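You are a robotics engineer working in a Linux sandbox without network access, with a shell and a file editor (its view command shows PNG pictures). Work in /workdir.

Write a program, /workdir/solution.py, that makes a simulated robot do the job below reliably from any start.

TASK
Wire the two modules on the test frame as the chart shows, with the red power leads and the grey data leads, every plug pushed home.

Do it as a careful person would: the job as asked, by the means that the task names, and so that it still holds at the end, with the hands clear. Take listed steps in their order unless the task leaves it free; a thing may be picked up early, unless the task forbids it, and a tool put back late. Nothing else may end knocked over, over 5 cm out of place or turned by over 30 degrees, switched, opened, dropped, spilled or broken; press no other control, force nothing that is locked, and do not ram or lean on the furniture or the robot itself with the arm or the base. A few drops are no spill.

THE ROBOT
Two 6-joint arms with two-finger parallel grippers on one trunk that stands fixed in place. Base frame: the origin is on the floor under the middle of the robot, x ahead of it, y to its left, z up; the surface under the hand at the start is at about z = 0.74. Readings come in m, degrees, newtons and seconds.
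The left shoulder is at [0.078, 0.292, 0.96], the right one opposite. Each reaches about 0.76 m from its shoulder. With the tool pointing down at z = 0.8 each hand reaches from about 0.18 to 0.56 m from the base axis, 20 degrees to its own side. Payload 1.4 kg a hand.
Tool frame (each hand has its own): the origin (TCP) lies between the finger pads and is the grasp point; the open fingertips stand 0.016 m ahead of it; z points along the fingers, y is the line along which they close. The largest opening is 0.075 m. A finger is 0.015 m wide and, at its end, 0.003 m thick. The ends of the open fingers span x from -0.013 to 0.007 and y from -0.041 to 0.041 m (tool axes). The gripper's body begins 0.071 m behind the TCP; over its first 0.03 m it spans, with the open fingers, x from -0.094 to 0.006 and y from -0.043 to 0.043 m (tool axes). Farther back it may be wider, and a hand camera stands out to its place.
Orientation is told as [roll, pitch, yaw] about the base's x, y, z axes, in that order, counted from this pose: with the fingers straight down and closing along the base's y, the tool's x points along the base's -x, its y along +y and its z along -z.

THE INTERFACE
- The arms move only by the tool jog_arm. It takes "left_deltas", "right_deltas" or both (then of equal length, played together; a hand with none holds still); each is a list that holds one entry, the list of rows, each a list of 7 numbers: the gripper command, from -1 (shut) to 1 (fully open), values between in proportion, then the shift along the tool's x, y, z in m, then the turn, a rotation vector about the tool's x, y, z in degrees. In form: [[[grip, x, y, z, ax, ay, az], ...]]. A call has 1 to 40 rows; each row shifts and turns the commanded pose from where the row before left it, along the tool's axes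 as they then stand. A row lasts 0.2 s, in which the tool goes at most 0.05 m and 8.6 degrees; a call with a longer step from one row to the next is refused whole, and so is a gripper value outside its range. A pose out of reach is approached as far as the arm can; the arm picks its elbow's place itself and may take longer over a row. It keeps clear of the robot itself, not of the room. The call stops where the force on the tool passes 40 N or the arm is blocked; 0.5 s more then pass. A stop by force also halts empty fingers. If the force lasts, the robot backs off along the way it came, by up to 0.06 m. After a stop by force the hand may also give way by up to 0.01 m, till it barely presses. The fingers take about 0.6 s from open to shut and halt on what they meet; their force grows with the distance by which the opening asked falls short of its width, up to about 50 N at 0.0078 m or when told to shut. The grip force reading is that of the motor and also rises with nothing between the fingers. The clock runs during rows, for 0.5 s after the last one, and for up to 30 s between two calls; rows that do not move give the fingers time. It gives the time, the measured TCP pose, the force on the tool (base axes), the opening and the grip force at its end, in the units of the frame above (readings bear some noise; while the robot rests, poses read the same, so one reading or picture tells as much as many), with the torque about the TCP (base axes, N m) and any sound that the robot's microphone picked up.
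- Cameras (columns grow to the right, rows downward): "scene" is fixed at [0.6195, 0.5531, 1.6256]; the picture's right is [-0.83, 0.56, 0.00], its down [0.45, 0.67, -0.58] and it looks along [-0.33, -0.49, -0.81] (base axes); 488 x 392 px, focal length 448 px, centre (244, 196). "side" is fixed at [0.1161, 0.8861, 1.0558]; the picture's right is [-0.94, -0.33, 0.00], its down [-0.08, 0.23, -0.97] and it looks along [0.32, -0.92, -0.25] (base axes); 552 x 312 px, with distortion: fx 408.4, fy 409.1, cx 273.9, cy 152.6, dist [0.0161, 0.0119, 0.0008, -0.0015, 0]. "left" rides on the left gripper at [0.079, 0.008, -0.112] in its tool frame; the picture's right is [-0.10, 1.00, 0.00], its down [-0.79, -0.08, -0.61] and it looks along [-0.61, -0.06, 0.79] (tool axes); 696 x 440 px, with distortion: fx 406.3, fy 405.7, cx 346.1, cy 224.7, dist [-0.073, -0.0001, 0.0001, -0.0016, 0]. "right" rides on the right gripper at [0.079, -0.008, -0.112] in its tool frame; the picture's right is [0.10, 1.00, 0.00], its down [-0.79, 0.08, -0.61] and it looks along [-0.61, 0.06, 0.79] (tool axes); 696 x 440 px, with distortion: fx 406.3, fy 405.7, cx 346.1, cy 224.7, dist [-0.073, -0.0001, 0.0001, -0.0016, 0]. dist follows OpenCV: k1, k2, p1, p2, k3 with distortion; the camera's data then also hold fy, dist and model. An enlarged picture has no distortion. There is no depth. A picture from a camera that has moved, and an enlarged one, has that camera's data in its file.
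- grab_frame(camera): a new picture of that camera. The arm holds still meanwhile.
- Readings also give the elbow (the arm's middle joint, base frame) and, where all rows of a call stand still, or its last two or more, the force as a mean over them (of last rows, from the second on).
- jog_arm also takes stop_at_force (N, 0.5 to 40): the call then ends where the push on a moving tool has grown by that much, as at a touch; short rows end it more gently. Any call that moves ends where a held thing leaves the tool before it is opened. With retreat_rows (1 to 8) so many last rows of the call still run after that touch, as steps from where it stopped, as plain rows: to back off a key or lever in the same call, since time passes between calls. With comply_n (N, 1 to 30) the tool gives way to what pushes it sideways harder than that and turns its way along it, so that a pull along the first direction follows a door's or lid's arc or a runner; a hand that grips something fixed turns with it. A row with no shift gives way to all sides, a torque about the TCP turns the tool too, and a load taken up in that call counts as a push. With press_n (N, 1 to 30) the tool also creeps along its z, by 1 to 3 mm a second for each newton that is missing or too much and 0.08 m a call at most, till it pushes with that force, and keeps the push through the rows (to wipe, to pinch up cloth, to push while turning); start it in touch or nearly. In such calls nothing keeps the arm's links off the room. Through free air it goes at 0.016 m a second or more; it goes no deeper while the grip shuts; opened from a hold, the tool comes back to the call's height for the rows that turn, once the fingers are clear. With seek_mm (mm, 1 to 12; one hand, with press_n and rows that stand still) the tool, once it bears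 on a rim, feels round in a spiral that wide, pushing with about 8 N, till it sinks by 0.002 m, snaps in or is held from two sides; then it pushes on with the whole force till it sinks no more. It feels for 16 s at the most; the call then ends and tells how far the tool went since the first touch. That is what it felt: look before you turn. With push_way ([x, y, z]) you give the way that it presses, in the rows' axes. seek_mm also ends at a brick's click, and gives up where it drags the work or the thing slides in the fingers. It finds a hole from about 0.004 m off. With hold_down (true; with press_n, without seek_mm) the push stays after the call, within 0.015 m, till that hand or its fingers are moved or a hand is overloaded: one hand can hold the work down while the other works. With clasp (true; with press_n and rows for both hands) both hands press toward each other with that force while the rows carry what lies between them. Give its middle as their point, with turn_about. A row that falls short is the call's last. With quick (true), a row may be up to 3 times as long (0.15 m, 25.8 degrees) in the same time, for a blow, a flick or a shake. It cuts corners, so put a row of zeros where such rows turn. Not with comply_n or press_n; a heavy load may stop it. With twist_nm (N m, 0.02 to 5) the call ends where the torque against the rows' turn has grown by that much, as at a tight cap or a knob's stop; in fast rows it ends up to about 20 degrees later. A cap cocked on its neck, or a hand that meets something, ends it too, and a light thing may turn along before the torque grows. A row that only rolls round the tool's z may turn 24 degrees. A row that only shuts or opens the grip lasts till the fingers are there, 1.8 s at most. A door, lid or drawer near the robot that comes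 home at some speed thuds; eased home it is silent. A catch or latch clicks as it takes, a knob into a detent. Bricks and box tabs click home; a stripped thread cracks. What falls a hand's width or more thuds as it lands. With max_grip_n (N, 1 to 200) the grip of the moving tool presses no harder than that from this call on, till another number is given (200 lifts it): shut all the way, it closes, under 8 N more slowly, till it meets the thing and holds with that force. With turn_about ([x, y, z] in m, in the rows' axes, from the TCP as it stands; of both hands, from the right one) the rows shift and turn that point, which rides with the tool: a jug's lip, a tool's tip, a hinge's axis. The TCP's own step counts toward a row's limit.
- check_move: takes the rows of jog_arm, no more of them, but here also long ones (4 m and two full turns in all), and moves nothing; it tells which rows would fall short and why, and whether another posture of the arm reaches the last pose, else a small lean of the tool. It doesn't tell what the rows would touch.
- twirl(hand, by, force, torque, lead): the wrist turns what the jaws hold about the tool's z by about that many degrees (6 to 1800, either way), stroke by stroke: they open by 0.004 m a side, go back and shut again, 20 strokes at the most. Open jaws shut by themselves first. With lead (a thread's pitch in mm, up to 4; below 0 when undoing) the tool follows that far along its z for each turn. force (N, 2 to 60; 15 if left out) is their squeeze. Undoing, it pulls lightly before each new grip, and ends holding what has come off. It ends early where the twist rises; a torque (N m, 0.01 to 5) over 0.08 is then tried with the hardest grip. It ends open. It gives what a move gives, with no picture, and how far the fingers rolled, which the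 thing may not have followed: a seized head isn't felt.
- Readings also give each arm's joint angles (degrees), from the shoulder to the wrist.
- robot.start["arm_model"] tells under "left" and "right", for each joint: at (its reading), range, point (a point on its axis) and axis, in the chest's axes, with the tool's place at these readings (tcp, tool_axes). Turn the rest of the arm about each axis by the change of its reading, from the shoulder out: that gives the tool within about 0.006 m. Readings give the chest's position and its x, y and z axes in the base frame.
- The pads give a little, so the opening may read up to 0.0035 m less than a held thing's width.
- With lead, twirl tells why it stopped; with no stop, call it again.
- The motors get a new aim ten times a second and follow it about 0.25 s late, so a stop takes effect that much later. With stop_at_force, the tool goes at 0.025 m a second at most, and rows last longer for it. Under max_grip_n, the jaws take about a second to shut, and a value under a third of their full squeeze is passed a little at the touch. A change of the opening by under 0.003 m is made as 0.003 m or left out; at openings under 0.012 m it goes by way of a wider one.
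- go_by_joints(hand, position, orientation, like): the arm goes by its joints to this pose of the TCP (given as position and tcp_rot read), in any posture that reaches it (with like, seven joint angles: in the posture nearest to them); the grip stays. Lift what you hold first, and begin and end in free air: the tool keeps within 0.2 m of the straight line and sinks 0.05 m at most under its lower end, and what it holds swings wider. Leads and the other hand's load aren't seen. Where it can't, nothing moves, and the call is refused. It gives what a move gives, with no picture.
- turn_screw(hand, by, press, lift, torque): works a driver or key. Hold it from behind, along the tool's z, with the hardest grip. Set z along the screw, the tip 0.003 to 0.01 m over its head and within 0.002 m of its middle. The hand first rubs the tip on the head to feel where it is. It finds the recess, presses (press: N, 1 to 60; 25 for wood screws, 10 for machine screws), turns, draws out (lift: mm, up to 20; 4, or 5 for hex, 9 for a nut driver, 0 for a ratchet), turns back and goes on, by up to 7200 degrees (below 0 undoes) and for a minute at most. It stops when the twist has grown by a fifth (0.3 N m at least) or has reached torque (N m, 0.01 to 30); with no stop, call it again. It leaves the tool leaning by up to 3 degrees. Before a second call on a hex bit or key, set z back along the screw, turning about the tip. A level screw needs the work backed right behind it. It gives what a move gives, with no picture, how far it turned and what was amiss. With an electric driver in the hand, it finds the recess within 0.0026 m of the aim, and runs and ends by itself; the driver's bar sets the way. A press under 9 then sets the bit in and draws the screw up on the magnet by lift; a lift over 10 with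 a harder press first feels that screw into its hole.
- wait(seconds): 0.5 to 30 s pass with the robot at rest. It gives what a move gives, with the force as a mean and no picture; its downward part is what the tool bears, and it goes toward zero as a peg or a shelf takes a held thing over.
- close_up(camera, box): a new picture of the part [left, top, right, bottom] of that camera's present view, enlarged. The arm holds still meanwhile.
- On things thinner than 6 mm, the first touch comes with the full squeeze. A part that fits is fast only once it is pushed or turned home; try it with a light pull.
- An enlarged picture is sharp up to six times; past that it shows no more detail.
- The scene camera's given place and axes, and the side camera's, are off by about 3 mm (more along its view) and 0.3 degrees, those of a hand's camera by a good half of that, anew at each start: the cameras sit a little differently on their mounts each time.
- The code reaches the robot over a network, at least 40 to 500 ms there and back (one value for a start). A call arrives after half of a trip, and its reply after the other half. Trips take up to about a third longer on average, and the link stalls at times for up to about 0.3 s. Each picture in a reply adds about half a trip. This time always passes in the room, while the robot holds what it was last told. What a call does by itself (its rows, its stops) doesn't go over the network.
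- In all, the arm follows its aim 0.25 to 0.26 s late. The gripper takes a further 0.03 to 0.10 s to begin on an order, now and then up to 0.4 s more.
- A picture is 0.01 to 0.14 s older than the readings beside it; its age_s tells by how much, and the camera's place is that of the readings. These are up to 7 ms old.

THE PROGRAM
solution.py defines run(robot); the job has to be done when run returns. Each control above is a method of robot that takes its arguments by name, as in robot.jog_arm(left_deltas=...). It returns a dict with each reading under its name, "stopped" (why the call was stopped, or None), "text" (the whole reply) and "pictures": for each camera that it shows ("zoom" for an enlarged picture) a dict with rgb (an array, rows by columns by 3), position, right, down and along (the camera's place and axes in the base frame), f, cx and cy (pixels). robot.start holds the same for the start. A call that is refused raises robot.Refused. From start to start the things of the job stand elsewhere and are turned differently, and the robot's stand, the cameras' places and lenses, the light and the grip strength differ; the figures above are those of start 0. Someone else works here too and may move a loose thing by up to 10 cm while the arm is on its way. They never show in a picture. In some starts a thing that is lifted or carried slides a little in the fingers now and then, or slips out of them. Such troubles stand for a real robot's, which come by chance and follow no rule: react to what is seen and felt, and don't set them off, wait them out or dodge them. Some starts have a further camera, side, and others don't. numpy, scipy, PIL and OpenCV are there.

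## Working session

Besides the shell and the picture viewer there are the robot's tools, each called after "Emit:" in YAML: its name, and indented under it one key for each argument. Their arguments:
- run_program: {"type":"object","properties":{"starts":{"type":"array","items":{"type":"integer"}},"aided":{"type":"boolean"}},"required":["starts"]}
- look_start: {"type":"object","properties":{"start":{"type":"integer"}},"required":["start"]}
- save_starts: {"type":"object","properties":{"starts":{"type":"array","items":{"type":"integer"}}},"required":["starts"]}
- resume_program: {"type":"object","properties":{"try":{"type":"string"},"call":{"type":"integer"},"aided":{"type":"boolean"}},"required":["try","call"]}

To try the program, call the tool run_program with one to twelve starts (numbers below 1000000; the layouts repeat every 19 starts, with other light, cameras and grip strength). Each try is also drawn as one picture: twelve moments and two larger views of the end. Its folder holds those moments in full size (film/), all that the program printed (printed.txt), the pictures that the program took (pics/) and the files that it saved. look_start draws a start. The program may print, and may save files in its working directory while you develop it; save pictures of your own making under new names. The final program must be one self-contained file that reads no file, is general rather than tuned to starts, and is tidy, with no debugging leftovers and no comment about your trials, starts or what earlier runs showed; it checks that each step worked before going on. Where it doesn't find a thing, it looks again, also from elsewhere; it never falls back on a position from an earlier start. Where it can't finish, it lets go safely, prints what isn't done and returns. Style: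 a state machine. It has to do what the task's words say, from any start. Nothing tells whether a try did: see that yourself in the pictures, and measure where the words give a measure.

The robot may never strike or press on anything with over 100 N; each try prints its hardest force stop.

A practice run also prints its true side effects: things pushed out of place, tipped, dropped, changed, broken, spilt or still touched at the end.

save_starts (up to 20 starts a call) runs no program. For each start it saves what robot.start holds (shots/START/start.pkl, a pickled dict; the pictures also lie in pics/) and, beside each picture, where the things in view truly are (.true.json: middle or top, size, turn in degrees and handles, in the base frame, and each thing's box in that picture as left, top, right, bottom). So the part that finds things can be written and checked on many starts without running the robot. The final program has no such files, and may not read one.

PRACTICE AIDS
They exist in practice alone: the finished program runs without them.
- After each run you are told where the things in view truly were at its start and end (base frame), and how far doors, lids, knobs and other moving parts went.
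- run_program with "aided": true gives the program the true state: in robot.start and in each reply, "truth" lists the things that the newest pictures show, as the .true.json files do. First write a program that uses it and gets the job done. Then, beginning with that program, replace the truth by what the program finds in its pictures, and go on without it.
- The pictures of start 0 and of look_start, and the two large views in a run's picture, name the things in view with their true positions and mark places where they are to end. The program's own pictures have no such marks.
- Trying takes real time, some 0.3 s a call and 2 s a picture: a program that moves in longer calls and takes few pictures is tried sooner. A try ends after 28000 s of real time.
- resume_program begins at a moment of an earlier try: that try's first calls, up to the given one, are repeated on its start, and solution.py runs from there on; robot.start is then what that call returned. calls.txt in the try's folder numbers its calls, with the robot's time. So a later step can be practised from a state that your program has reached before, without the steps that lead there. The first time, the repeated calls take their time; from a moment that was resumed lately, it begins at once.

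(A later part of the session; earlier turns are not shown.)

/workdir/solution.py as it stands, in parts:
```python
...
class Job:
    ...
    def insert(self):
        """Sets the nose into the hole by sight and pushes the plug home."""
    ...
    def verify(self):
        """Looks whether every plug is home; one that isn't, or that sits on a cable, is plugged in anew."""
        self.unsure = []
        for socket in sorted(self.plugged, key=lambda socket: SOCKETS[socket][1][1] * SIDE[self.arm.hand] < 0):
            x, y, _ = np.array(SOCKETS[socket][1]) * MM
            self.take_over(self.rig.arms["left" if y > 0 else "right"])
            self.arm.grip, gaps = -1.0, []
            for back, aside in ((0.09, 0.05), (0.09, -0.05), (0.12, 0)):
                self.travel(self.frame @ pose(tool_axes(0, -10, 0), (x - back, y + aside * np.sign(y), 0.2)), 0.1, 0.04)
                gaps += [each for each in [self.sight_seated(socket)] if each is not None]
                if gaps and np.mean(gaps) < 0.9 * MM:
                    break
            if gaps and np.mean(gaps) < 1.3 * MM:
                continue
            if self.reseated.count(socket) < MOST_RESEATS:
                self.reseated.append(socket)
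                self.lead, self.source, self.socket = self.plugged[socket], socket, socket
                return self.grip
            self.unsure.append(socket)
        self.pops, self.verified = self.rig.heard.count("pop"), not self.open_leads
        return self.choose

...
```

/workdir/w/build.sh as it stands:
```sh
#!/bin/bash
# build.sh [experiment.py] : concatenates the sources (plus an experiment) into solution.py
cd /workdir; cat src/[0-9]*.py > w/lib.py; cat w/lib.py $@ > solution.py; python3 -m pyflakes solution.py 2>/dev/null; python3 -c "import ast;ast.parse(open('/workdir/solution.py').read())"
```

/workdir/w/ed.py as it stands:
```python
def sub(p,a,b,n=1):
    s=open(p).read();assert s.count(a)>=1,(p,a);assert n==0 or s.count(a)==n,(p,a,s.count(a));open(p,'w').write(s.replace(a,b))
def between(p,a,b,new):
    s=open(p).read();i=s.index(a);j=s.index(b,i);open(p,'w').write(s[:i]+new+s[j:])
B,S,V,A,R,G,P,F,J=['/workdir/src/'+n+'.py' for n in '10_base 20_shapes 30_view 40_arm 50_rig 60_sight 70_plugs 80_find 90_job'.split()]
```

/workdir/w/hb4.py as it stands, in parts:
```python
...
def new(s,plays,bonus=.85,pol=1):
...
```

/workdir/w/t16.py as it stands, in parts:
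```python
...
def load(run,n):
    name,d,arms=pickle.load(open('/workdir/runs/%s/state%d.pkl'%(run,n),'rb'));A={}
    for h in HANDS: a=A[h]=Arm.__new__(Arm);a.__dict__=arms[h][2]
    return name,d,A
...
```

```bash
cd /workdir; cat w/m; for s in 436886 139157 909633; do ls runs/060_start$s/pics/*.png | sort -V | tail -22 | xargs -n1 basename | tr '\n' ' '; echo; done; python3 - <<'E'
import glob,json,re
from PIL import Image
fs=sorted(glob.glob('/workdir/runs/060_start436886/pics/*.png'),key=lambda f:int(re.search(r'(\d+)_',f.split('/')[-1]).group(1)))[-4:]
for f in fs: print(f,Image.open(f).size, json.load(open(f[:-4]+'.json')))
E
```

```text
#!/bin/bash
# m cols scale files... : montage of the files that exist
cd /workdir; c=$1; s=$2; shift 2; rm -f w/a.png; python3 w/mont.py w/a.png $c $s $(for f in "$@"; do [ -f $f ] && echo $f; done)
877_zoom.png 880_zoom.png 885_zoom.png 886_zoom.png 888_zoom.png 889_zoom.png 891_zoom.png 892_zoom.png 894_zoom.png 895_zoom.png 898_zoom.png 899_zoom.png 901_zoom.png 902_zoom.png 905_zoom.png 906_zoom.png 908_zoom.png 909_zoom.png 911_zoom.png 912_zoom.png 914_zoom.png 915_zoom.png 
877_zoom.png 880_zoom.png 885_zoom.png 886_zoom.png 888_zoom.png 889_zoom.png 891_zoom.png 892_zoom.png 894_zoom.png 895_zoom.png 898_zoom.png 899_zoom.png 901_zoom.png 902_zoom.png 904_zoom.png 905_zoom.png 907_zoom.png 908_zoom.png 910_zoom.png 911_zoom.png 913_zoom.png 914_zoom.png 
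633_zoom.png 635_zoom.png 639_zoom.png 643_zoom.png 646_zoom.png 649_zoom.png 654_zoom.png 655_zoom.png 657_zoom.png 658_zoom.png 660_zoom.png 661_zoom.png 663_zoom.png 664_zoom.png 668_zoom.png 669_zoom.png 671_zoom.png 672_zoom.png 674_zoom.png 675_zoom.png 677_zoom.png 678_zoom.png 
/workdir/runs/060_start436886/pics/911_zoom.png (696, 441) {'position': [0.294, 0.1777, 1.0421], 'right': [0.0363, 0.9992, 0.0179], 'down': [0.7188, -0.0385, 0.6942], 'along': [0.6943, -0.0124, -0.7196], 'f': 720.0, 'cx': 507.5, 'cy': 364.7, 'age_s': 0.022}
/workdir/runs/060_start436886/pics/912_zoom.png (696, 441) {'position': [0.294, 0.1777, 1.0421], 'right': [0.0363, 0.9992, 0.0179], 'down': [0.7188, -0.0384, 0.6942], 'along': [0.6943, -0.0124, -0.7196], 'f': 1771.3, 'cx': 640.3, 'cy': 552.7, 'age_s': 0.054}
/workdir/runs/060_start436886/pics/914_zoom.png (696, 441) {'position': [0.1924, 0.2205, 1.0409], 'right': [0.0488, 0.9988, -0.0031], 'down': [0.722, -0.0331, 0.6911], 'along': [0.6902, -0.0359, -0.7227], 'f': 719.5, 'cx': 494.7, 'cy': 352.0, 'age_s': 0.037}
/workdir/runs/060_start436886/pics/915_zoom.png (696, 441) {'position': [0.1924, 0.2205, 1.0409], 'right': [0.0488, 0.9988, -0.0031], 'down': [0.722, -0.0331, 0.6911], 'along': [0.6901, -0.0359, -0.7227], 'f': 1758.6, 'cx': 602.8, 'cy': 517.3, 'age_s': 0.029}
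```

```bash
cd /workdir; cat > w/ends.py <<'E'
# ends.py run start... : crops of the last tight close-ups (verify) into w/a.png
import glob,json,re,sys
from PIL import Image, ImageDraw
run=sys.argv[1]; rows=[]
for s in sys.argv[2:]:
    fs=sorted(glob.glob(f'/workdir/runs/{run}_start{s}/pics/*.png'),key=lambda f:int(re.search(r'(\d+)_',f.split('/')[-1]).group(1)))
    num=lambda f:int(f.split('/')[-1].split('_')[0])
    out=[]; k=len(fs)-1
    while num(fs[k])-num(fs[k-1])==1 and json.load(open(fs[k][:-4]+'.json'))['f']>1400 and json.load(open(fs[k-1][:-4]+'.json'))['f']<1000:
        out.append(fs[k]); k-=2
    rows.append((s,out[::-1]))
W=160; n=max(len(o) for _,o in rows); n=min(n,10)
im=Image.new('RGB',(W*n,W*len(rows)))
for r,(s,o) in enumerate(rows):
    for c,f in enumerate(o[-n:]):
        i=Image.open(f); w,h=i.size
        im.paste(i.crop((w//2-130,h//2-130,w//2+130,h//2+130)).resize((W,W),Image.LANCZOS),(c*W,r*W))
        ImageDraw.Draw(im).text((c*W+2,r*W+2),f.split('/')[-1][:3]+(' '+s if c==0 else ''),fill=(255,255,0))
im.save('/workdir/w/a.png')
print([(s,len(o)) for s,o in rows])
E
python3 w/ends.py 060 436886 139157 909633
```

```text
[('436886', 10), ('139157', 10), ('909633', 8)]
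```

View /workdir/w/a.png

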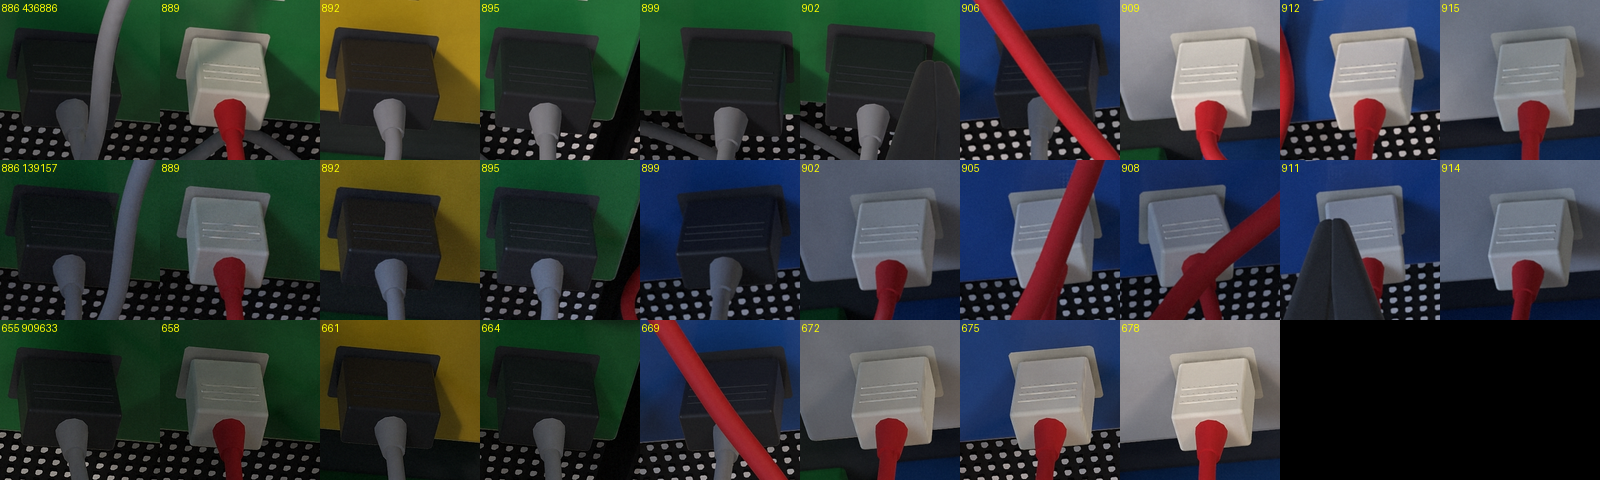

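```bash
cd /workdir; cp solution.py backup_060.py; python3 - <<'E'
import sys; sys.path.insert(0,'w')
from ed import *
sub(J,"((0.09, 0.05), (0.09, -0.05), (0.12, 0))","((0.09, 0.05), (0.09, -0.05), (0.08, 0))")
E
w/build.sh; cp solution.py backup_lib.py; rm -rf runs/05[0-9]_* runs/0[0-4]*; ls runs | wc -l; du -sh runs
```

```text
12
1.2G	runs
```

Emit:
run_program:
  starts: [541645,707801,786690,854084,979656,952753,250875,773433,873146,114040,701464,215217]

```text
start 541645: the program ran to its end; ended at 962 s after 643 calls; force stops 0; side effects: none; picture: runs/061_start541645/film.png
truly, at the start (base frame, m): red power lead middle [0.374, 0.322, 0.743]; power plug middle [0.26, 0.301, 0.746], turned -69.0 degrees; power plug middle [0.275, 0.262, 0.746], turned -69.0 degrees; red power lead middle [0.498, 0.154, 0.743]; power plug middle [0.398, 0.211, 0.746], turned -112.0 degrees; power plug middle [0.382, 0.173, 0.746], turned -112.0 degrees; grey data lead middle [0.321, -0.239, 0.745]; data plug middle [0.24, -0.16, 0.746], turned -86.0 degrees; data plug middle [0.243, -0.202, 0.746], turned -86.0 degrees; grey data lead middle [0.357, -0.308, 0.743]; data plug middle [0.25, -0.263, 0.746], turned -103.0 degrees; data plug middle [0.241, -0.304, 0.746], turned -102.0 degrees; wiring chart middle [0.74, -0.069, 0.873], turned -94.0 degrees
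truly, at the end (base frame, m): red power lead middle [0.457, 0.087, 0.874]; power plug middle [0.372, 0.063, 0.793], turned -90.0 degrees; power plug middle [0.472, 0.022, 0.789], turned -89.0 degrees; red power lead middle [0.469, -0.064, 0.803]; power plug middle [0.472, -0.142, 0.789], turned -88.0 degrees; power plug middle [0.372, -0.033, 0.793], turned -89.0 degrees; grey data lead middle [0.486, -0.062, 0.798]; data plug middle [0.472, 0.07, 0.789], turned -90.0 degrees; data plug middle [0.472, -0.19, 0.789], turned -90.0 degrees; grey data lead middle [0.465, -0.108, 0.82]; data plug middle [0.372, -0.181, 0.787], turned -89.0 degrees; data plug middle [0.471, -0.093, 0.791], turned -90.0 degrees
Setback: the plug isn't where it was seen
All leads are plugged in.

start 707801: the program ran to its end; ended at 1743 s after 1014 calls; force stops 3, the hardest at 56 N; side effects: none; picture: runs/061_start707801/film.png
truly, at the start (base frame, m): red power lead middle [0.51, 0.302, 0.743]; power plug middle [0.431, 0.388, 0.746], turned -127.0 degrees; power plug middle [0.406, 0.354, 0.746], turned -127.0 degrees; red power lead middle [0.404, 0.216, 0.743]; power plug middle [0.288, 0.221, 0.746], turned -82.0 degrees; power plug middle [0.294, 0.18, 0.746], turned -82.0 degrees; grey data lead middle [0.61, -0.258, 0.746]; data plug middle [0.502, -0.219, 0.747], turned -96.0 degrees; data plug middle [0.492, -0.266, 0.747], turned -99.0 degrees; grey data lead middle [0.59, -0.276, 0.744]; data plug middle [0.48, -0.316, 0.746], turned -58.0 degrees; data plug middle [0.503, -0.351, 0.746], turned -61.0 degrees; relay middle [0.405, 0.495, 0.752], turned -89.0 degrees; fuse middle [0.325, 0.545, 0.752], turned -87.0 degrees; wiring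 chart middle [0.777, 0.095, 0.873], turned -78.0 degrees
truly, at the end (base frame, m): red power lead middle [0.503, 0.129, 0.883]; power plug middle [0.422, 0.113, 0.793], turned -90.0 degrees; power plug middle [0.522, 0.072, 0.789], turned -90.0 degrees; red power lead middle [0.502, -0.035, 0.811]; power plug middle [0.522, -0.092, 0.789], turned 91.0 degrees; power plug middle [0.423, 0.017, 0.793], turned -90.0 degrees; grey data lead middle [0.505, -0.026, 0.802]; data plug middle [0.522, -0.14, 0.789], turned -91.0 degrees; data plug middle [0.522, 0.12, 0.789], turned -91.0 degrees; grey data lead middle [0.507, -0.087, 0.875]; data plug middle [0.423, -0.131, 0.787], turned 90.0 degrees; data plug middle [0.522, -0.044, 0.789], turned 90.0 degrees; fuse middle [0.325, 0.545, 0.752], turned -87.0 degrees; relay middle [0.405, 0.495, 0.752], turned -89.0 degrees
Setback: the fingers hold too little of the plug
Setback: stopped in row 18 (right hand): the force on the tool passed its limit at 56 N (the readings are from after the stop); the commanded pose is now the measured one
Setback: the plug isn't where it was seen
All leads are plugged in.

start 786690: the program ran to its end; ended at 899 s after 673 calls; force stops 2, the hardest at 40 N; side effects: none; picture: runs/061_start786690/film.png
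truly, at the start (base frame, m): red power lead middle [0.532, 0.244, 0.743]; power plug middle [0.445, 0.32, 0.746], turned -121.0 degrees; power plug middle [0.424, 0.284, 0.746], turned -121.0 degrees; red power lead middle [0.353, 0.147, 0.76]; power plug middle [0.256, 0.205, 0.746], turned -101.0 degrees; power plug middle [0.248, 0.163, 0.746], turned -101.0 degrees; grey data lead middle [0.375, -0.26, 0.743]; data plug middle [0.279, -0.195, 0.746], turned -114.0 degrees; data plug middle [0.262, -0.233, 0.746], turned -114.0 degrees; grey data lead middle [0.402, -0.42, 0.743]; data plug middle [0.301, -0.362, 0.746], turned -110.0 degrees; data plug middle [0.287, -0.402, 0.746], turned -110.0 degrees; relay middle [0.355, 0.495, 0.752], turned -89.0 degrees
truly, at the end (base frame, m): red power lead middle [0.45, 0.122, 0.889]; power plug middle [0.372, 0.113, 0.793], turned -90.0 degrees; power plug middle [0.472, 0.072, 0.789], turned -90.0 degrees; red power lead middle [0.426, -0.092, 0.809]; power plug middle [0.472, -0.092, 0.789], turned -90.0 degrees; power plug middle [0.372, 0.018, 0.793], turned -90.0 degrees; grey data lead middle [0.521, -0.004, 0.821]; data plug middle [0.472, -0.14, 0.789], turned -89.0 degrees; data plug middle [0.472, 0.12, 0.789], turned -91.0 degrees; grey data lead middle [0.475, -0.067, 0.814]; data plug middle [0.372, -0.131, 0.787], turned -90.0 degrees; data plug middle [0.472, -0.045, 0.789], turned -90.0 degrees; relay middle [0.355, 0.495, 0.752], turned -89.0 degrees; fuse middle [0.275, 0.545, 0.752], turned -87.0 degrees
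All leads are plugged in.

start 854084: the program ran to its end; ended at 1204 s after 622 calls; force stops 0; side effects: none; picture: runs/061_start854084/film.png
truly, at the start (base frame, m): red power lead middle [0.381, 0.318, 0.743]; power plug middle [0.298, 0.273, 0.746], turned -82.0 degrees; power plug middle [0.303, 0.231, 0.746], turned -82.0 degrees; red power lead middle [0.497, 0.245, 0.743]; power plug middle [0.397, 0.297, 0.746], turned -115.0 degrees; power plug middle [0.38, 0.259, 0.746], turned -115.0 degrees; grey data lead middle [0.398, -0.142, 0.744]; data plug middle [0.292, -0.103, 0.746], turned -60.0 degrees; data plug middle [0.313, -0.14, 0.746], turned -60.0 degrees; grey data lead middle [0.515, -0.253, 0.743]; data plug middle [0.4, -0.268, 0.746], turned -72.0 degrees; data plug middle [0.413, -0.308, 0.746], turned -72.0 degrees
truly, at the end (base frame, m): red power lead middle [0.49, 0.212, 0.821]; power plug middle [0.422, 0.163, 0.793], turned -90.0 degrees; power plug middle [0.522, 0.122, 0.789], turned -89.0 degrees; red power lead middle [0.517, 0.038, 0.802]; power plug middle [0.522, -0.042, 0.789], turned -89.0 degrees; power plug middle [0.422, 0.067, 0.793], turned -90.0 degrees; grey data lead middle [0.51, 0.023, 0.805]; data plug middle [0.522, 0.17, 0.789], turned -91.0 degrees; data plug middle [0.522, -0.089, 0.789], turned -91.0 degrees; grey data lead middle [0.524, -0.013, 0.828]; data plug middle [0.423, -0.081, 0.787], turned -90.0 degrees; data plug middle [0.522, 0.006, 0.789], turned -90.0 degrees; fuse middle [0.325, 0.595, 0.752], turned -87.0 degrees; relay middle [0.405, 0.545, 0.752], turned -89.0 degrees; fuse middle [0.325, 0.65, 0.752], turned -91.0 degrees; receiver card middle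 [0.405, 0.62, 0.749], turned -94.0 degrees
All leads are plugged in.

start 979656: the program ran to its end; ended at 866 s after 626 calls; force stops 0; side effects: none; picture: runs/061_start979656/film.png
truly, at the start (base frame, m): red power lead middle [0.36, 0.154, 0.743]; power plug middle [0.262, 0.217, 0.746], turned -113.0 degrees; power plug middle [0.246, 0.178, 0.746], turned -113.0 degrees; red power lead middle [0.341, 0.09, 0.745]; power plug middle [0.24, 0.049, 0.746], turned -69.0 degrees; power plug middle [0.255, 0.01, 0.746], turned -69.0 degrees; grey data lead middle [0.383, -0.34, 0.743]; data plug middle [0.271, -0.31, 0.746], turned -95.0 degrees; data plug middle [0.268, -0.352, 0.746], turned -95.0 degrees; grey data lead middle [0.431, -0.473, 0.743]; data plug middle [0.317, -0.452, 0.746], turned -90.0 degrees; data plug middle [0.317, -0.494, 0.746], turned -90.0 degrees; relay middle [0.355, 0.395, 0.752], turned -89.0 degrees; wiring chart middle [0.695, 0.027, 0.873], turned -83.0 degrees
truly, at the end (base frame, m): red power lead middle [0.456, 0.034, 0.878]; power plug middle [0.372, 0.013, 0.793], turned -91.0 degrees; power plug middle [0.472, -0.028, 0.789], turned -90.0 degrees; red power lead middle [0.477, -0.102, 0.825]; power plug middle [0.472, -0.192, 0.789], turned -90.0 degrees; power plug middle [0.372, -0.083, 0.793], turned -90.0 degrees; grey data lead middle [0.508, -0.11, 0.81]; data plug middle [0.472, -0.24, 0.789], turned -89.0 degrees; data plug middle [0.472, 0.02, 0.789], turned -91.0 degrees; grey data lead middle [0.47, -0.166, 0.839]; data plug middle [0.373, -0.231, 0.787], turned -90.0 degrees; data plug middle [0.472, -0.144, 0.789], turned -90.0 degrees; relay middle [0.355, 0.395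, 0.752], turned -89.0 degrees; hub board middle [0.435, 0.475, 0.75], turned -87.0 degrees
All leads are plugged in.

start 952753: the program ran to its end; ended at 941 s after 638 calls; force stops 0; side effects: none; picture: runs/061_start952753/film.png
truly, at the start (base frame, m): red power lead middle [0.332, 0.441, 0.743]; power plug middle [0.217, 0.424, 0.746], turned -72.0 degrees; power plug middle [0.23, 0.385, 0.746], turned -72.0 degrees; red power lead middle [0.477, 0.259, 0.743]; power plug middle [0.378, 0.304, 0.746], turned -116.0 degrees; power plug middle [0.359, 0.266, 0.746], turned -116.0 degrees; grey data lead middle [0.435, -0.172, 0.743]; data plug middle [0.32, -0.188, 0.746], turned -71.0 degrees; data plug middle [0.333, -0.228, 0.746], turned -71.0 degrees; grey data lead middle [0.322, -0.321, 0.743]; data plug middle [0.233, -0.246, 0.746], turned -120.0 degrees; data plug middle [0.212, -0.283, 0.746], turned -120.0 degrees; wiring chart middle [0.671, 0.095, 0.873], turned -85.0 degrees; relay middle [0.305, 0.545, 0.752], turned -89.0 degrees
truly, at the end (base frame, m): red power lead middle [0.404, 0.184, 0.88]; power plug middle [0.322, 0.163, 0.793], turned -91.0 degrees; power plug middle [0.422, 0.122, 0.789], turned -90.0 degrees; red power lead middle [0.415, 0.031, 0.804]; power plug middle [0.422, -0.042, 0.789], turned -89.0 degrees; power plug middle [0.323, 0.067, 0.793], turned -91.0 degrees; grey data lead middle [0.466, 0.051, 0.819]; data plug middle [0.422, -0.09, 0.789], turned -90.0 degrees; data plug middle [0.422, 0.17, 0.789], turned -91.0 degrees; grey data lead middle [0.426, -0.01, 0.829]; data plug middle [0.323, -0.081, 0.787], turned -90.0 degrees; data plug middle [0.423, 0.006, 0.789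], turned -90.0 degrees; relay middle [0.305, 0.545, 0.752], turned -89.0 degrees; fuse middle [0.225, 0.595, 0.752], turned -87.0 degrees; hub board middle [0.385, 0.625, 0.75], turned -87.0 degrees
All leads are plugged in.

start 250875: the program ran to its end; ended at 2684 s after 1770 calls; force stops 3, the hardest at 44 N; side effects: none; picture: runs/061_start250875/film.png
truly, at the start (base frame, m): red power lead middle [0.518, 0.297, 0.743]; power plug middle [0.414, 0.347, 0.746], turned -105.0 degrees; power plug middle [0.403, 0.307, 0.746], turned -105.0 degrees; red power lead middle [0.424, 0.128, 0.744]; power plug middle [0.318, 0.109, 0.746], turned -84.0 degrees; power plug middle [0.322, 0.067, 0.746], turned -84.0 degrees; grey data lead middle [0.439, -0.258, 0.743]; data plug middle [0.325, -0.228, 0.746], turned -89.0 degrees; data plug middle [0.326, -0.27, 0.746], turned -89.0 degrees; grey data lead middle [0.512, -0.433, 0.743]; data plug middle [0.397, -0.413, 0.746], turned -89.0 degrees; data plug middle [0.398, -0.455, 0.746], turned -89.0 degrees; relay middle [0.405, 0.445, 0.752], turned -89.0 degrees; fuse middle [0.325, 0.495, 0.752], turned -87.0 degrees
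truly, at the end (base frame, m): red power lead middle [0.504, 0.078, 0.884]; power plug middle [0.423, 0.063, 0.793], turned -90.0 degrees; power plug middle [0.522, 0.022, 0.789], turned -90.0 degrees; red power lead middle [0.497, -0.062, 0.801]; power plug middle [0.522, -0.142, 0.789], turned 90.0 degrees; power plug middle [0.422, -0.033, 0.793], turned -90.0 degrees; grey data lead middle [0.248, -0.172, 0.682]; data plug middle [0.301, -0.205, 0.754], turned 148.0 degrees; data plug middle [0.23, -0.151, 0.509], turned 128.0 degrees; grey data lead middle [0.56, -0.058, 0.819]; data plug middle [0.522, -0.19, 0.789], turned -90.0 degrees; data plug middle [0.522, 0.07, 0.789], turned -91.0 degrees; fuse middle [0.325, 0.495, 0.752], turned -87.0 degrees; relay middle [0.405, 0.445, 0.752], turned -89.0 degrees; hub board middle [0.485, 0.525, 0.75], turned -87.0 degrees
Setback: the plug doesn't come out
Setback: the plug isn't held by its faces
Setback: stopped in row 4 (left hand): the force on the tool passed its limit at 40 N (the readings are from after the stop); the commanded pose is now the measured one
Setback: the plug in the hand can't be made out
Setback: the plug in the hand can't be made out
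Setback: the fingers hold too little of the plug
Setback: the hand doesn't get to its place
Setback: the hand doesn't get to its place
Setback: the plug in the hand can't be made out
Setback: no loose data plug is to be seen
Setback: no loose data plug is to be seen
Setback: no loose data plug is to be seen
Setback: no loose data plug is to be seen
Setback: no loose data plug is to be seen
Setback: no loose data plug is to be seen
Setback: no loose data plug is to be seen
Setback: no loose data plug is to be seen
Setback: no loose data plug is to be seen
Setback: no loose data plug is to be seen
Setback: no loose data plug is to be seen
Setback: no loose data plug is to be seen
Setback: no loose data plug is to be seen
Setback: no loose data plug is to be seen
Setback: no loose data plug is to be seen
Setback: no loose data plug is to be seen
Not done: the lead from Y to green IN; the last check of the plugs

start 773433: the program ran to its end; ended at 1037 s after 742 calls; force stops 0; side effects: none; picture: runs/061_start773433/film.png
truly, at the start (base frame, m): red power lead middle [0.411, 0.375, 0.743]; power plug middle [0.296, 0.388, 0.746], turned -86.0 degrees; power plug middle [0.299, 0.347, 0.746], turned -86.0 degrees; red power lead middle [0.39, 0.228, 0.743]; power plug middle [0.293, 0.25, 0.746], turned -116.0 degrees; power plug middle [0.274, 0.212, 0.746], turned -116.0 degrees; grey data lead middle [0.495, -0.203, 0.743]; data plug middle [0.387, -0.182, 0.746], turned -99.0 degrees; data plug middle [0.381, -0.223, 0.746], turned -99.0 degrees; grey data lead middle [0.336, -0.208, 0.744]; data plug middle [0.247, -0.153, 0.746], turned -64.0 degrees; data plug middle [0.266, -0.19, 0.746], turned -64.0 degrees; wiring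 chart middle [0.71, -0.032, 0.873], turned -102.0 degrees
truly, at the end (base frame, m): red power lead middle [0.457, 0.184, 0.878]; power plug middle [0.372, 0.163, 0.793], turned -90.0 degrees; power plug middle [0.472, 0.122, 0.789], turned -90.0 degrees; red power lead middle [0.473, 0.055, 0.806]; power plug middle [0.473, -0.042, 0.789], turned -90.0 degrees; power plug middle [0.372, 0.067, 0.793], turned -91.0 degrees; grey data lead middle [0.513, 0.038, 0.806]; data plug middle [0.472, -0.089, 0.789], turned -89.0 degrees; data plug middle [0.472, 0.17, 0.789], turned -91.0 degrees; grey data lead middle [0.48, -0.072, 0.815]; data plug middle [0.372, -0.081, 0.787], turned -89.0 degrees; data plug middle [0.473, 0.006, 0.789], turned -90.0 degrees; relay middle [0.355, 0.545, 0.752], turned -89.0 degrees; fuse middle [0.275, 0.595, 0.752], turned -87.0 degrees; fuse middle [0.275, 0.65, 0.752], turned -91.0 degrees
Setback: the plug isn't where it was seen
Setback: the plug isn't where it was seen
Setback: the plug isn't held by its faces
All leads are plugged in.

start 873146: the program ran to its end; ended at 1467 s after 976 calls; force stops 0; side effects: none; picture: runs/061_start873146/film.png
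truly, at the start (base frame, m): red power lead middle [0.401, 0.383, 0.744]; power plug middle [0.306, 0.448, 0.746], turned -116.0 degrees; power plug middle [0.288, 0.411, 0.746], turned -113.0 degrees; red power lead middle [0.427, 0.318, 0.744]; power plug middle [0.316, 0.286, 0.746], turned -66.0 degrees; power plug middle [0.334, 0.25, 0.746], turned -62.0 degrees; grey data lead middle [0.308, -0.137, 0.745]; data plug middle [0.212, -0.069, 0.746], turned -95.0 degrees; data plug middle [0.208, -0.111, 0.746], turned -95.0 degrees; grey data lead middle [0.31, -0.211, 0.743]; data plug middle [0.192, -0.219, 0.746], turned -55.0 degrees; data plug middle [0.215, -0.254, 0.746], turned -55.0 degrees; wiring chart middle [0.66, 0.105, 0.873], turned -79.0 degrees; relay middle [0.305, 0.545, 0.752], turned -89.0 degrees
truly, at the end (base frame, m): red power lead middle [0.382, 0.1, 0.799]; power plug middle [0.322, 0.163, 0.793], turned -90.0 degrees; power plug middle [0.422, 0.122, 0.789], turned -90.0 degrees; red power lead middle [0.422, 0.032, 0.797]; power plug middle [0.422, -0.042, 0.789], turned -89.0 degrees; power plug middle [0.322, 0.067, 0.793], turned -91.0 degrees; grey data lead middle [0.405, 0.024, 0.792]; data plug middle [0.422, -0.09, 0.789], turned -91.0 degrees; data plug middle [0.422, 0.169, 0.79], turned -90.0 degrees; grey data lead middle [0.43, -0.014, 0.819]; data plug middle [0.322, -0.081, 0.787], turned -89.0 degrees; data plug middle [0.422, 0.006, 0.789], turned -90.0 degrees; relay middle [0.305, 0.545, 0.752], turned -89.0 degrees; receiver card middle [0.305, 0.62, 0.749], turned -94.0 degrees; hub board middle [0.385, 0.625, 0.75], turned -87.0 degrees; terminal cover middle [0.305, 0.695, 0.75], turned -90.0 degrees
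Setback: the plug isn't held by its faces
Setback: no loose power plug is to be seen
Setback: the plug isn't where it was seen
All leads are plugged in.

start 114040: the program ran to its end; ended at 935 s after 623 calls; force stops 0; side effects: none; picture: runs/061_start114040/film.png
truly, at the start (base frame, m): red power lead middle [0.472, 0.27, 0.743]; power plug middle [0.37, 0.324, 0.746], turned -108.0 degrees; power plug middle [0.357, 0.284, 0.746], turned -108.0 degrees; red power lead middle [0.532, 0.179, 0.743]; power plug middle [0.43, 0.224, 0.746], turned -100.0 degrees; power plug middle [0.423, 0.183, 0.746], turned -100.0 degrees; grey data lead middle [0.357, -0.25, 0.743]; data plug middle [0.238, -0.247, 0.746], turned -65.0 degrees; data plug middle [0.256, -0.285, 0.746], turned -65.0 degrees; grey data lead middle [0.546, -0.347, 0.743]; data plug middle [0.435, -0.383, 0.746], turned -62.0 degrees; data plug middle [0.456, -0.42, 0.746], turned -62.0 degrees; wiring chart middle [0.701, -0.007, 0.873], turned -90.0 degrees
truly, at the end (base frame, m): red power lead middle [0.455, 0.08, 0.883]; power plug middle [0.373, 0.063, 0.793], turned -90.0 degrees; power plug middle [0.472, 0.022, 0.789], turned -90.0 degrees; red power lead middle [0.476, -0.073, 0.815]; power plug middle [0.472, -0.142, 0.789], turned -89.0 degrees; power plug middle [0.372, -0.033, 0.793], turned -89.0 degrees; grey data lead middle [0.474, -0.176, 0.839]; data plug middle [0.373, -0.181, 0.787], turned -90.0 degrees; data plug middle [0.472, -0.094, 0.789], turned -91.0 degrees; grey data lead middle [0.508, -0.061, 0.818]; data plug middle [0.472, -0.19, 0.789], turned -89.0 degrees; data plug middle [0.472, 0.07, 0.789], turned -91.0 degrees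; relay middle [0.355, 0.445, 0.752], turned -89.0 degrees; fuse middle [0.275, 0.495, 0.752], turned -87.0 degrees; fuse middle [0.275, 0.55, 0.752], turned -91.0 degrees; receiver card middle [0.355, 0.52, 0.749], turned -94.0 degrees
All leads are plugged in.

start 701464: the program ran to its end; ended at 900 s after 548 calls; force stops 0; side effects: none; picture: runs/061_start701464/film.png
truly, at the start (base frame, m): red power lead middle [0.33, 0.305, 0.743]; power plug middle [0.219, 0.343, 0.746], turned -102.0 degrees; power plug middle [0.215, 0.301, 0.746], turned -97.0 degrees; red power lead middle [0.293, 0.18, 0.743]; power plug middle [0.18, 0.186, 0.746], turned -84.0 degrees; power plug middle [0.18, 0.141, 0.746], turned -74.0 degrees; grey data lead middle [0.453, -0.263, 0.743]; data plug middle [0.338, -0.245, 0.746], turned -89.0 degrees; data plug middle [0.339, -0.287, 0.746], turned -89.0 degrees; grey data lead middle [0.48, -0.396, 0.743]; data plug middle [0.364, -0.398, 0.746], turned -79.0 degrees; data plug middle [0.373, -0.439, 0.746], turned -79.0 degrees; wiring chart middle [0.692, -0.092, 0.873], turned -98.0 degrees
truly, at the end (base frame, m): red power lead middle [0.404, 0.13, 0.882]; power plug middle [0.322, 0.113, 0.793], turned -90.0 degrees; power plug middle [0.422, 0.072, 0.789], turned -90.0 degrees; red power lead middle [0.419, -0.012, 0.808]; power plug middle [0.422, -0.092, 0.789], turned -89.0 degrees; power plug middle [0.322, 0.017, 0.793], turned -90.0 degrees; grey data lead middle [0.458, -0.01, 0.811]; data plug middle [0.422, -0.14, 0.789], turned -89.0 degrees; data plug middle [0.422, 0.12, 0.789], turned -91.0 degrees; grey data lead middle [0.423, -0.065, 0.831]; data plug middle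 [0.322, -0.131, 0.787], turned -90.0 degrees; data plug middle [0.422, -0.044, 0.789], turned -90.0 degrees; relay middle [0.305, 0.495, 0.752], turned -89.0 degrees; fuse middle [0.225, 0.545, 0.752], turned -87.0 degrees; receiver card middle [0.305, 0.57, 0.749], turned -94.0 degrees; fuse middle [0.225, 0.6, 0.752], turned -91.0 degrees
All leads are plugged in.

start 215217: the program ran to its end; ended at 1039 s after 706 calls; force stops 2, the hardest at 48 N; side effects: none; picture: runs/061_start215217/film.png
truly, at the start (base frame, m): red power lead middle [0.52, 0.306, 0.743]; power plug middle [0.416, 0.358, 0.746], turned -106.0 degrees; power plug middle [0.404, 0.318, 0.746], turned -106.0 degrees; red power lead middle [0.586, 0.239, 0.743]; power plug middle [0.47, 0.25, 0.746], turned -85.0 degrees; power plug middle [0.474, 0.208, 0.746], turned -85.0 degrees; grey data lead middle [0.382, -0.2, 0.745]; data plug middle [0.297, -0.143, 0.746], turned -60.0 degrees; data plug middle [0.319, -0.179, 0.746], turned -60.0 degrees; grey data lead middle [0.514, -0.418, 0.743]; data plug middle [0.426, -0.342, 0.746], turned -121.0 degrees; data plug middle [0.405, -0.378, 0.746], turned -121.0 degrees
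truly, at the end (base frame, m): red power lead middle [0.506, 0.135, 0.876]; power plug middle [0.422, 0.113, 0.793], turned -91.0 degrees; power plug middle [0.522, 0.072, 0.789], turned -89.0 degrees; red power lead middle [0.533, -0.031, 0.808]; power plug middle [0.522, -0.092, 0.789], turned -88.0 degrees; power plug middle [0.422, 0.017, 0.793], turned -91.0 degrees; grey data lead middle [0.511, -0.029, 0.803]; data plug middle [0.522, 0.12, 0.789], turned -91.0 degrees; data plug middle [0.522, -0.14, 0.789], turned -91.0 degrees; grey data lead middle [0.524, -0.066, 0.815]; data plug middle [0.422, -0.131, 0.787], turned -89.0 degrees; data plug middle [0.522, -0.044, 0.789], turned -90.0 degrees
All leads are plugged in.
```

```bash
cd /workdir; python3 w/ends.py 061 541645 873146; cp w/a.png w/b.png; ls runs/061_start541645/pics/*.png | sort -V | tail -24 | xargs -n1 basename | tr '\n' ' '; tail -5 runs/061_start541645/calls.txt | cut -c1-200
```

```text
[('541645', 3), ('873146', 10)]
654_zoom.png 656_zoom.png 659_zoom.png 662_zoom.png 667_zoom.png 668_zoom.png 670_zoom.png 671_zoom.png 673_zoom.png 674_zoom.png 676_zoom.png 677_zoom.png 679_zoom.png 680_zoom.png 682_zoom.png 683_zoom.png 686_zoom.png 688_zoom.png 690_zoom.png 691_zoom.png 693_zoom.png 694_zoom.png 696_zoom.png 697_zoom.png 639 955.7 s close_up
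640 958.0 s jog_arm
641 958.1 s close_up
642 958.5 s close_up
643 961.4 s jog_arm
```

View /workdir/w/b.png

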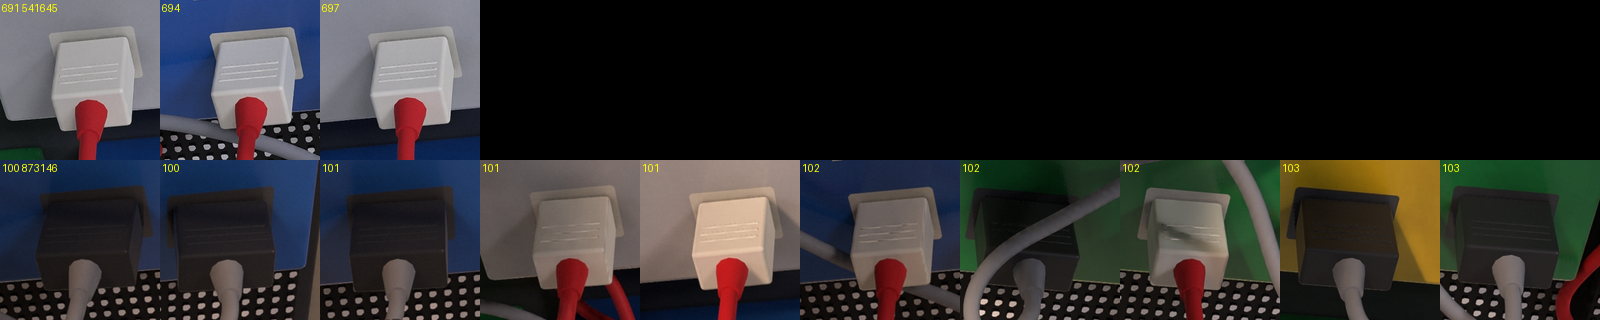

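View /workdir/runs/061_start250875/film.png

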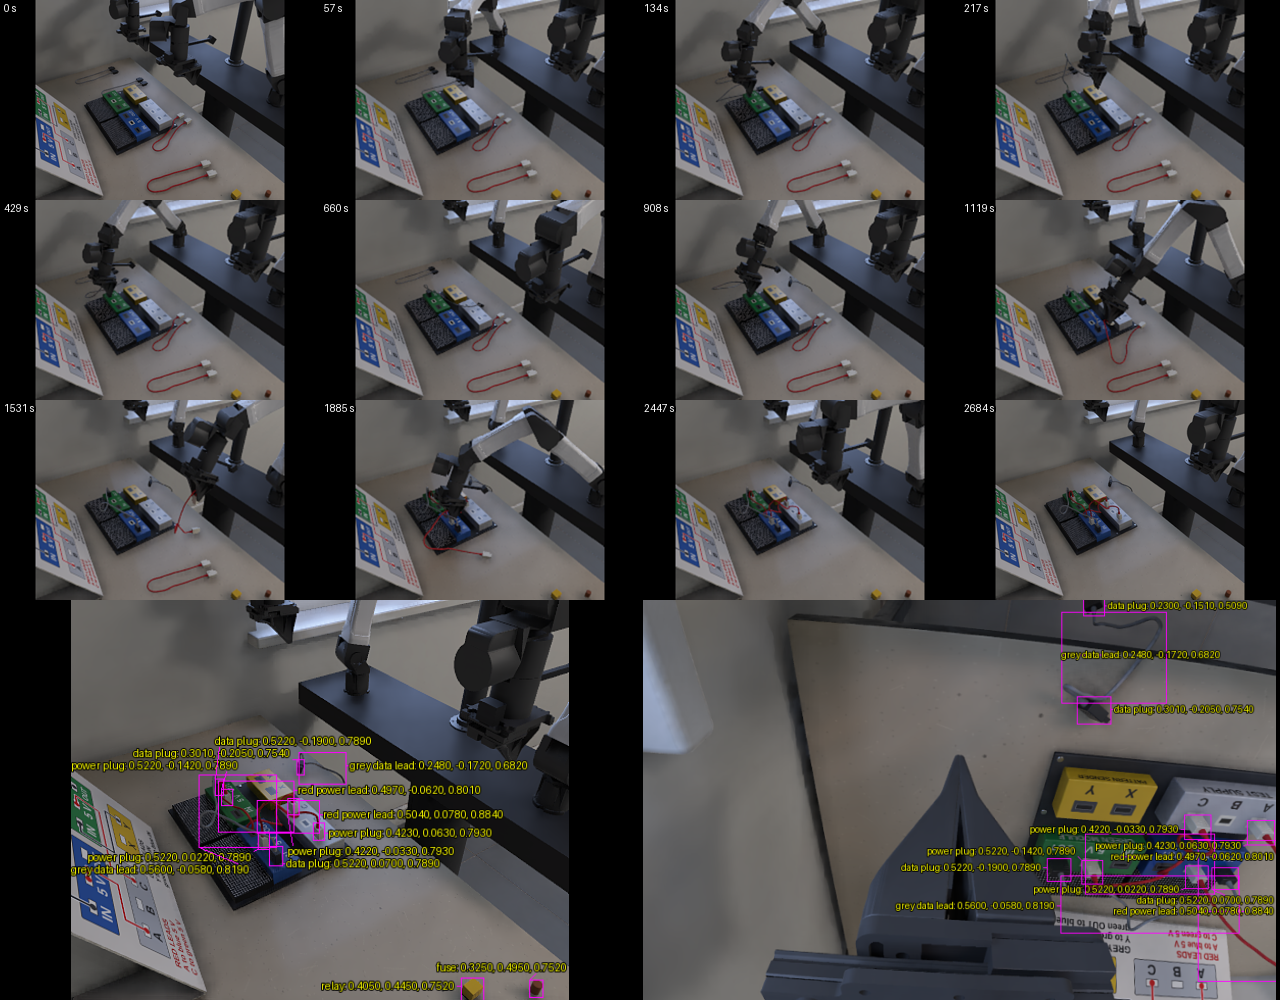

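```bash
cd /workdir; p=runs/061_start541645/pics; w/m 4 0.55 $p/668_zoom.png $p/671_zoom.png $p/674_zoom.png $p/677_zoom.png $p/680_zoom.png $p/683_zoom.png $p/662_zoom.png $p/659_zoom.png; cat src/60_sight.py; grep -n "def fit_seated" -A32 src/80_find.py
```

```text
# ---------------------------------------------------------------- finding the test frame

def find_frame(view):
    """The test frame's rough pose, from the colours of its boxes; None if they aren't there."""
    step = 2 * MM
    colours, shown, places = view.from_above((0.15, -0.4), (0.7, 0.45), TABLE_Z + 37 * MM, step)
    red, green, blue = np.moveaxis(colours / (colours.sum(2, keepdims=True) + 30), 2, 0)
    marks = {"blue": blue - red, "green": 2 * (green - np.maximum(red, blue)),
             "sender": np.minimum(red, green) - blue - 0.1}
    x, y = np.meshgrid(np.arange(-80, 160, step / MM), np.arange(-200, 200, step / MM), indexing="ij")
    best_score, best = 0.04, None
    for yaw in np.arange(-24, 25, 2) * DEG:
        u, v = x * np.cos(yaw) + y * np.sin(yaw), y * np.cos(yaw) - x * np.sin(yaw)
        scores = 0
        for name, mark in marks.items():
            x0, x1, y0, y1, _ = BOXES[name]
            inside = ((u > x0) & (u < x1) & (v > y0) & (v < y1)).astype(np.float32)
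            mark = (np.clip(mark, 0, 0.2) * shown).astype(np.float32)
            scores = scores + cv2.matchTemplate(mark, inside - inside.mean(), cv2.TM_CCORR) / inside.sum() / 3
        if scores.max() > best_score:
            corner = places[np.unravel_index(scores.argmax(), scores.shape)]
            best_score = scores.max()
            best = pose(turn(Z * yaw), (corner[0] + 80 * MM, corner[1] + 200 * MM, TABLE_Z))
    return best


def levelled(frame, eye):
    """The frame's pose, swung about the eye that saw it till it is level, and set on the table."""
    swing = turn(np.cross(frame[:3, 2], Z))
    frame = pose(swing, eye - swing @ eye) @ frame
    return pose(turn(Z * np.arctan2(frame[1, 0], frame[0, 0])), (*frame[:2, 3], TABLE_Z))


def fit_frame(view, frame, doubt):
    """Fits the frame's outline near its expected pose, searching as widely as the doubt asks for."""
    def outline(_):
        return FRAME_OUTLINE

    points = apply(frame, FRAME_OUTLINE[::9, :3])
    points = points[view.shows(points)]
    if len(points) < 3:
        return None
    tries = [frame @ from_step(sign * step) for step in np.linalg.cholesky(doubt).T for sign in (-1, 1)]
    moved = [view.project(apply(each @ inverse(frame), points)) - view.project(points) for each in tries]
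    blur = np.sqrt((np.array(moved) ** 2).sum((0, 2)).mean() / 2)
    millimetre = view.focal[0] * MM / view.depth(points).mean()
    starts = [frame]
    if blur > 0.7 * millimetre:
        middle, along = points.mean(0), view.pose[:3, 2]
        wide = blur > 6 * millimetre
        candidates = [pose(place=middle + along * depth) @ pose(turn(along * roll * DEG)) @ pose(place=-middle) @ frame
                      for roll in (np.arange(-7.5, 8, 1.5) if wide else (-1, 0, 1))
                      for depth in ((-0.015, 0, 0.015) if wide else (0,))]
        found = best_slide(view, outline, candidates, min(3 * blur + 4, 90), max(1.2, 0.8 * millimetre), 2)
        starts += [where for _, where in found]
    reaches = np.maximum(np.array([3.5, 2.5, 1.6, 1.2, 1.0]) * millimetre, (4, 3.5, 3, 2.5, 2.5))
    return max((Fit(view, outline, start, doubt, reaches, frame) for start in starts), key=lambda fit: fit.amount)


def fit_fingers(view, arm):
    """The fingers' true pose, from their outline in the arm's own picture."""
    def outline(_):
        return finger_outline(arm.opening)

    tool, scale = arm.camera @ inverse(arm.given_mount), view.focal[0] / 400
    candidates = [tool @ shift(-0.6 * depth, 0, 0.8 * depth) for depth in (-0.004, 0, 0.004)]
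    start = pose(tool[:3, :3], best_slide(view, outline, candidates, 22 * scale, scale)[0][1][:3, 3])
    return Fit(view, outline, start, spread(0.15, 3), np.array([4, 2.5, 2, 1.5]) * scale, tool)
101:def fit_seated(view, kind, home):
102-    """A plug that stands in the socket: at home, above it, or cocked about its nose."""
103-    def outline(eye):
104-        points = SHAPES[kind, False].outline(eye)
105-        return points[points[:, 2] < 12.5 * MM]
106-
107-    tips = [shift(0, 0, -height * MM) for height in (0, 2, 5)]
108-    tips += [pose(turn(axis * angle * DEG), -2 * MM * Z) for axis in (X, Y) for angle in (-6, 6)]
109-    covariance = adjoint(NOSE_TIP) @ spread((4, 4, 1), (0.2, 0.2, 3)) @ adjoint(NOSE_TIP).T
110-    reaches = np.maximum(np.array([1.5, 1.0, 0.7, 0.5]) * view.focal[0] * MM / view.depth(place_of(home)), 2.5)
111-    return max((Fit(view, outline, home @ NOSE_TIP @ tip @ inverse(NOSE_TIP), covariance, reaches) for tip in tips),
112-               key=merit)
113-
114-
115-def widest_gap(kind, home, plug):
116-    """The greatest height of a plug's shoulders over the socket's rim."""
117-    x, y, z = BODY[kind]
118-    return z * MM - apply(inverse(home) @ plug, box_corners(-x, x, -y, y, z, z))[:, 2].min()
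119-
120-
```

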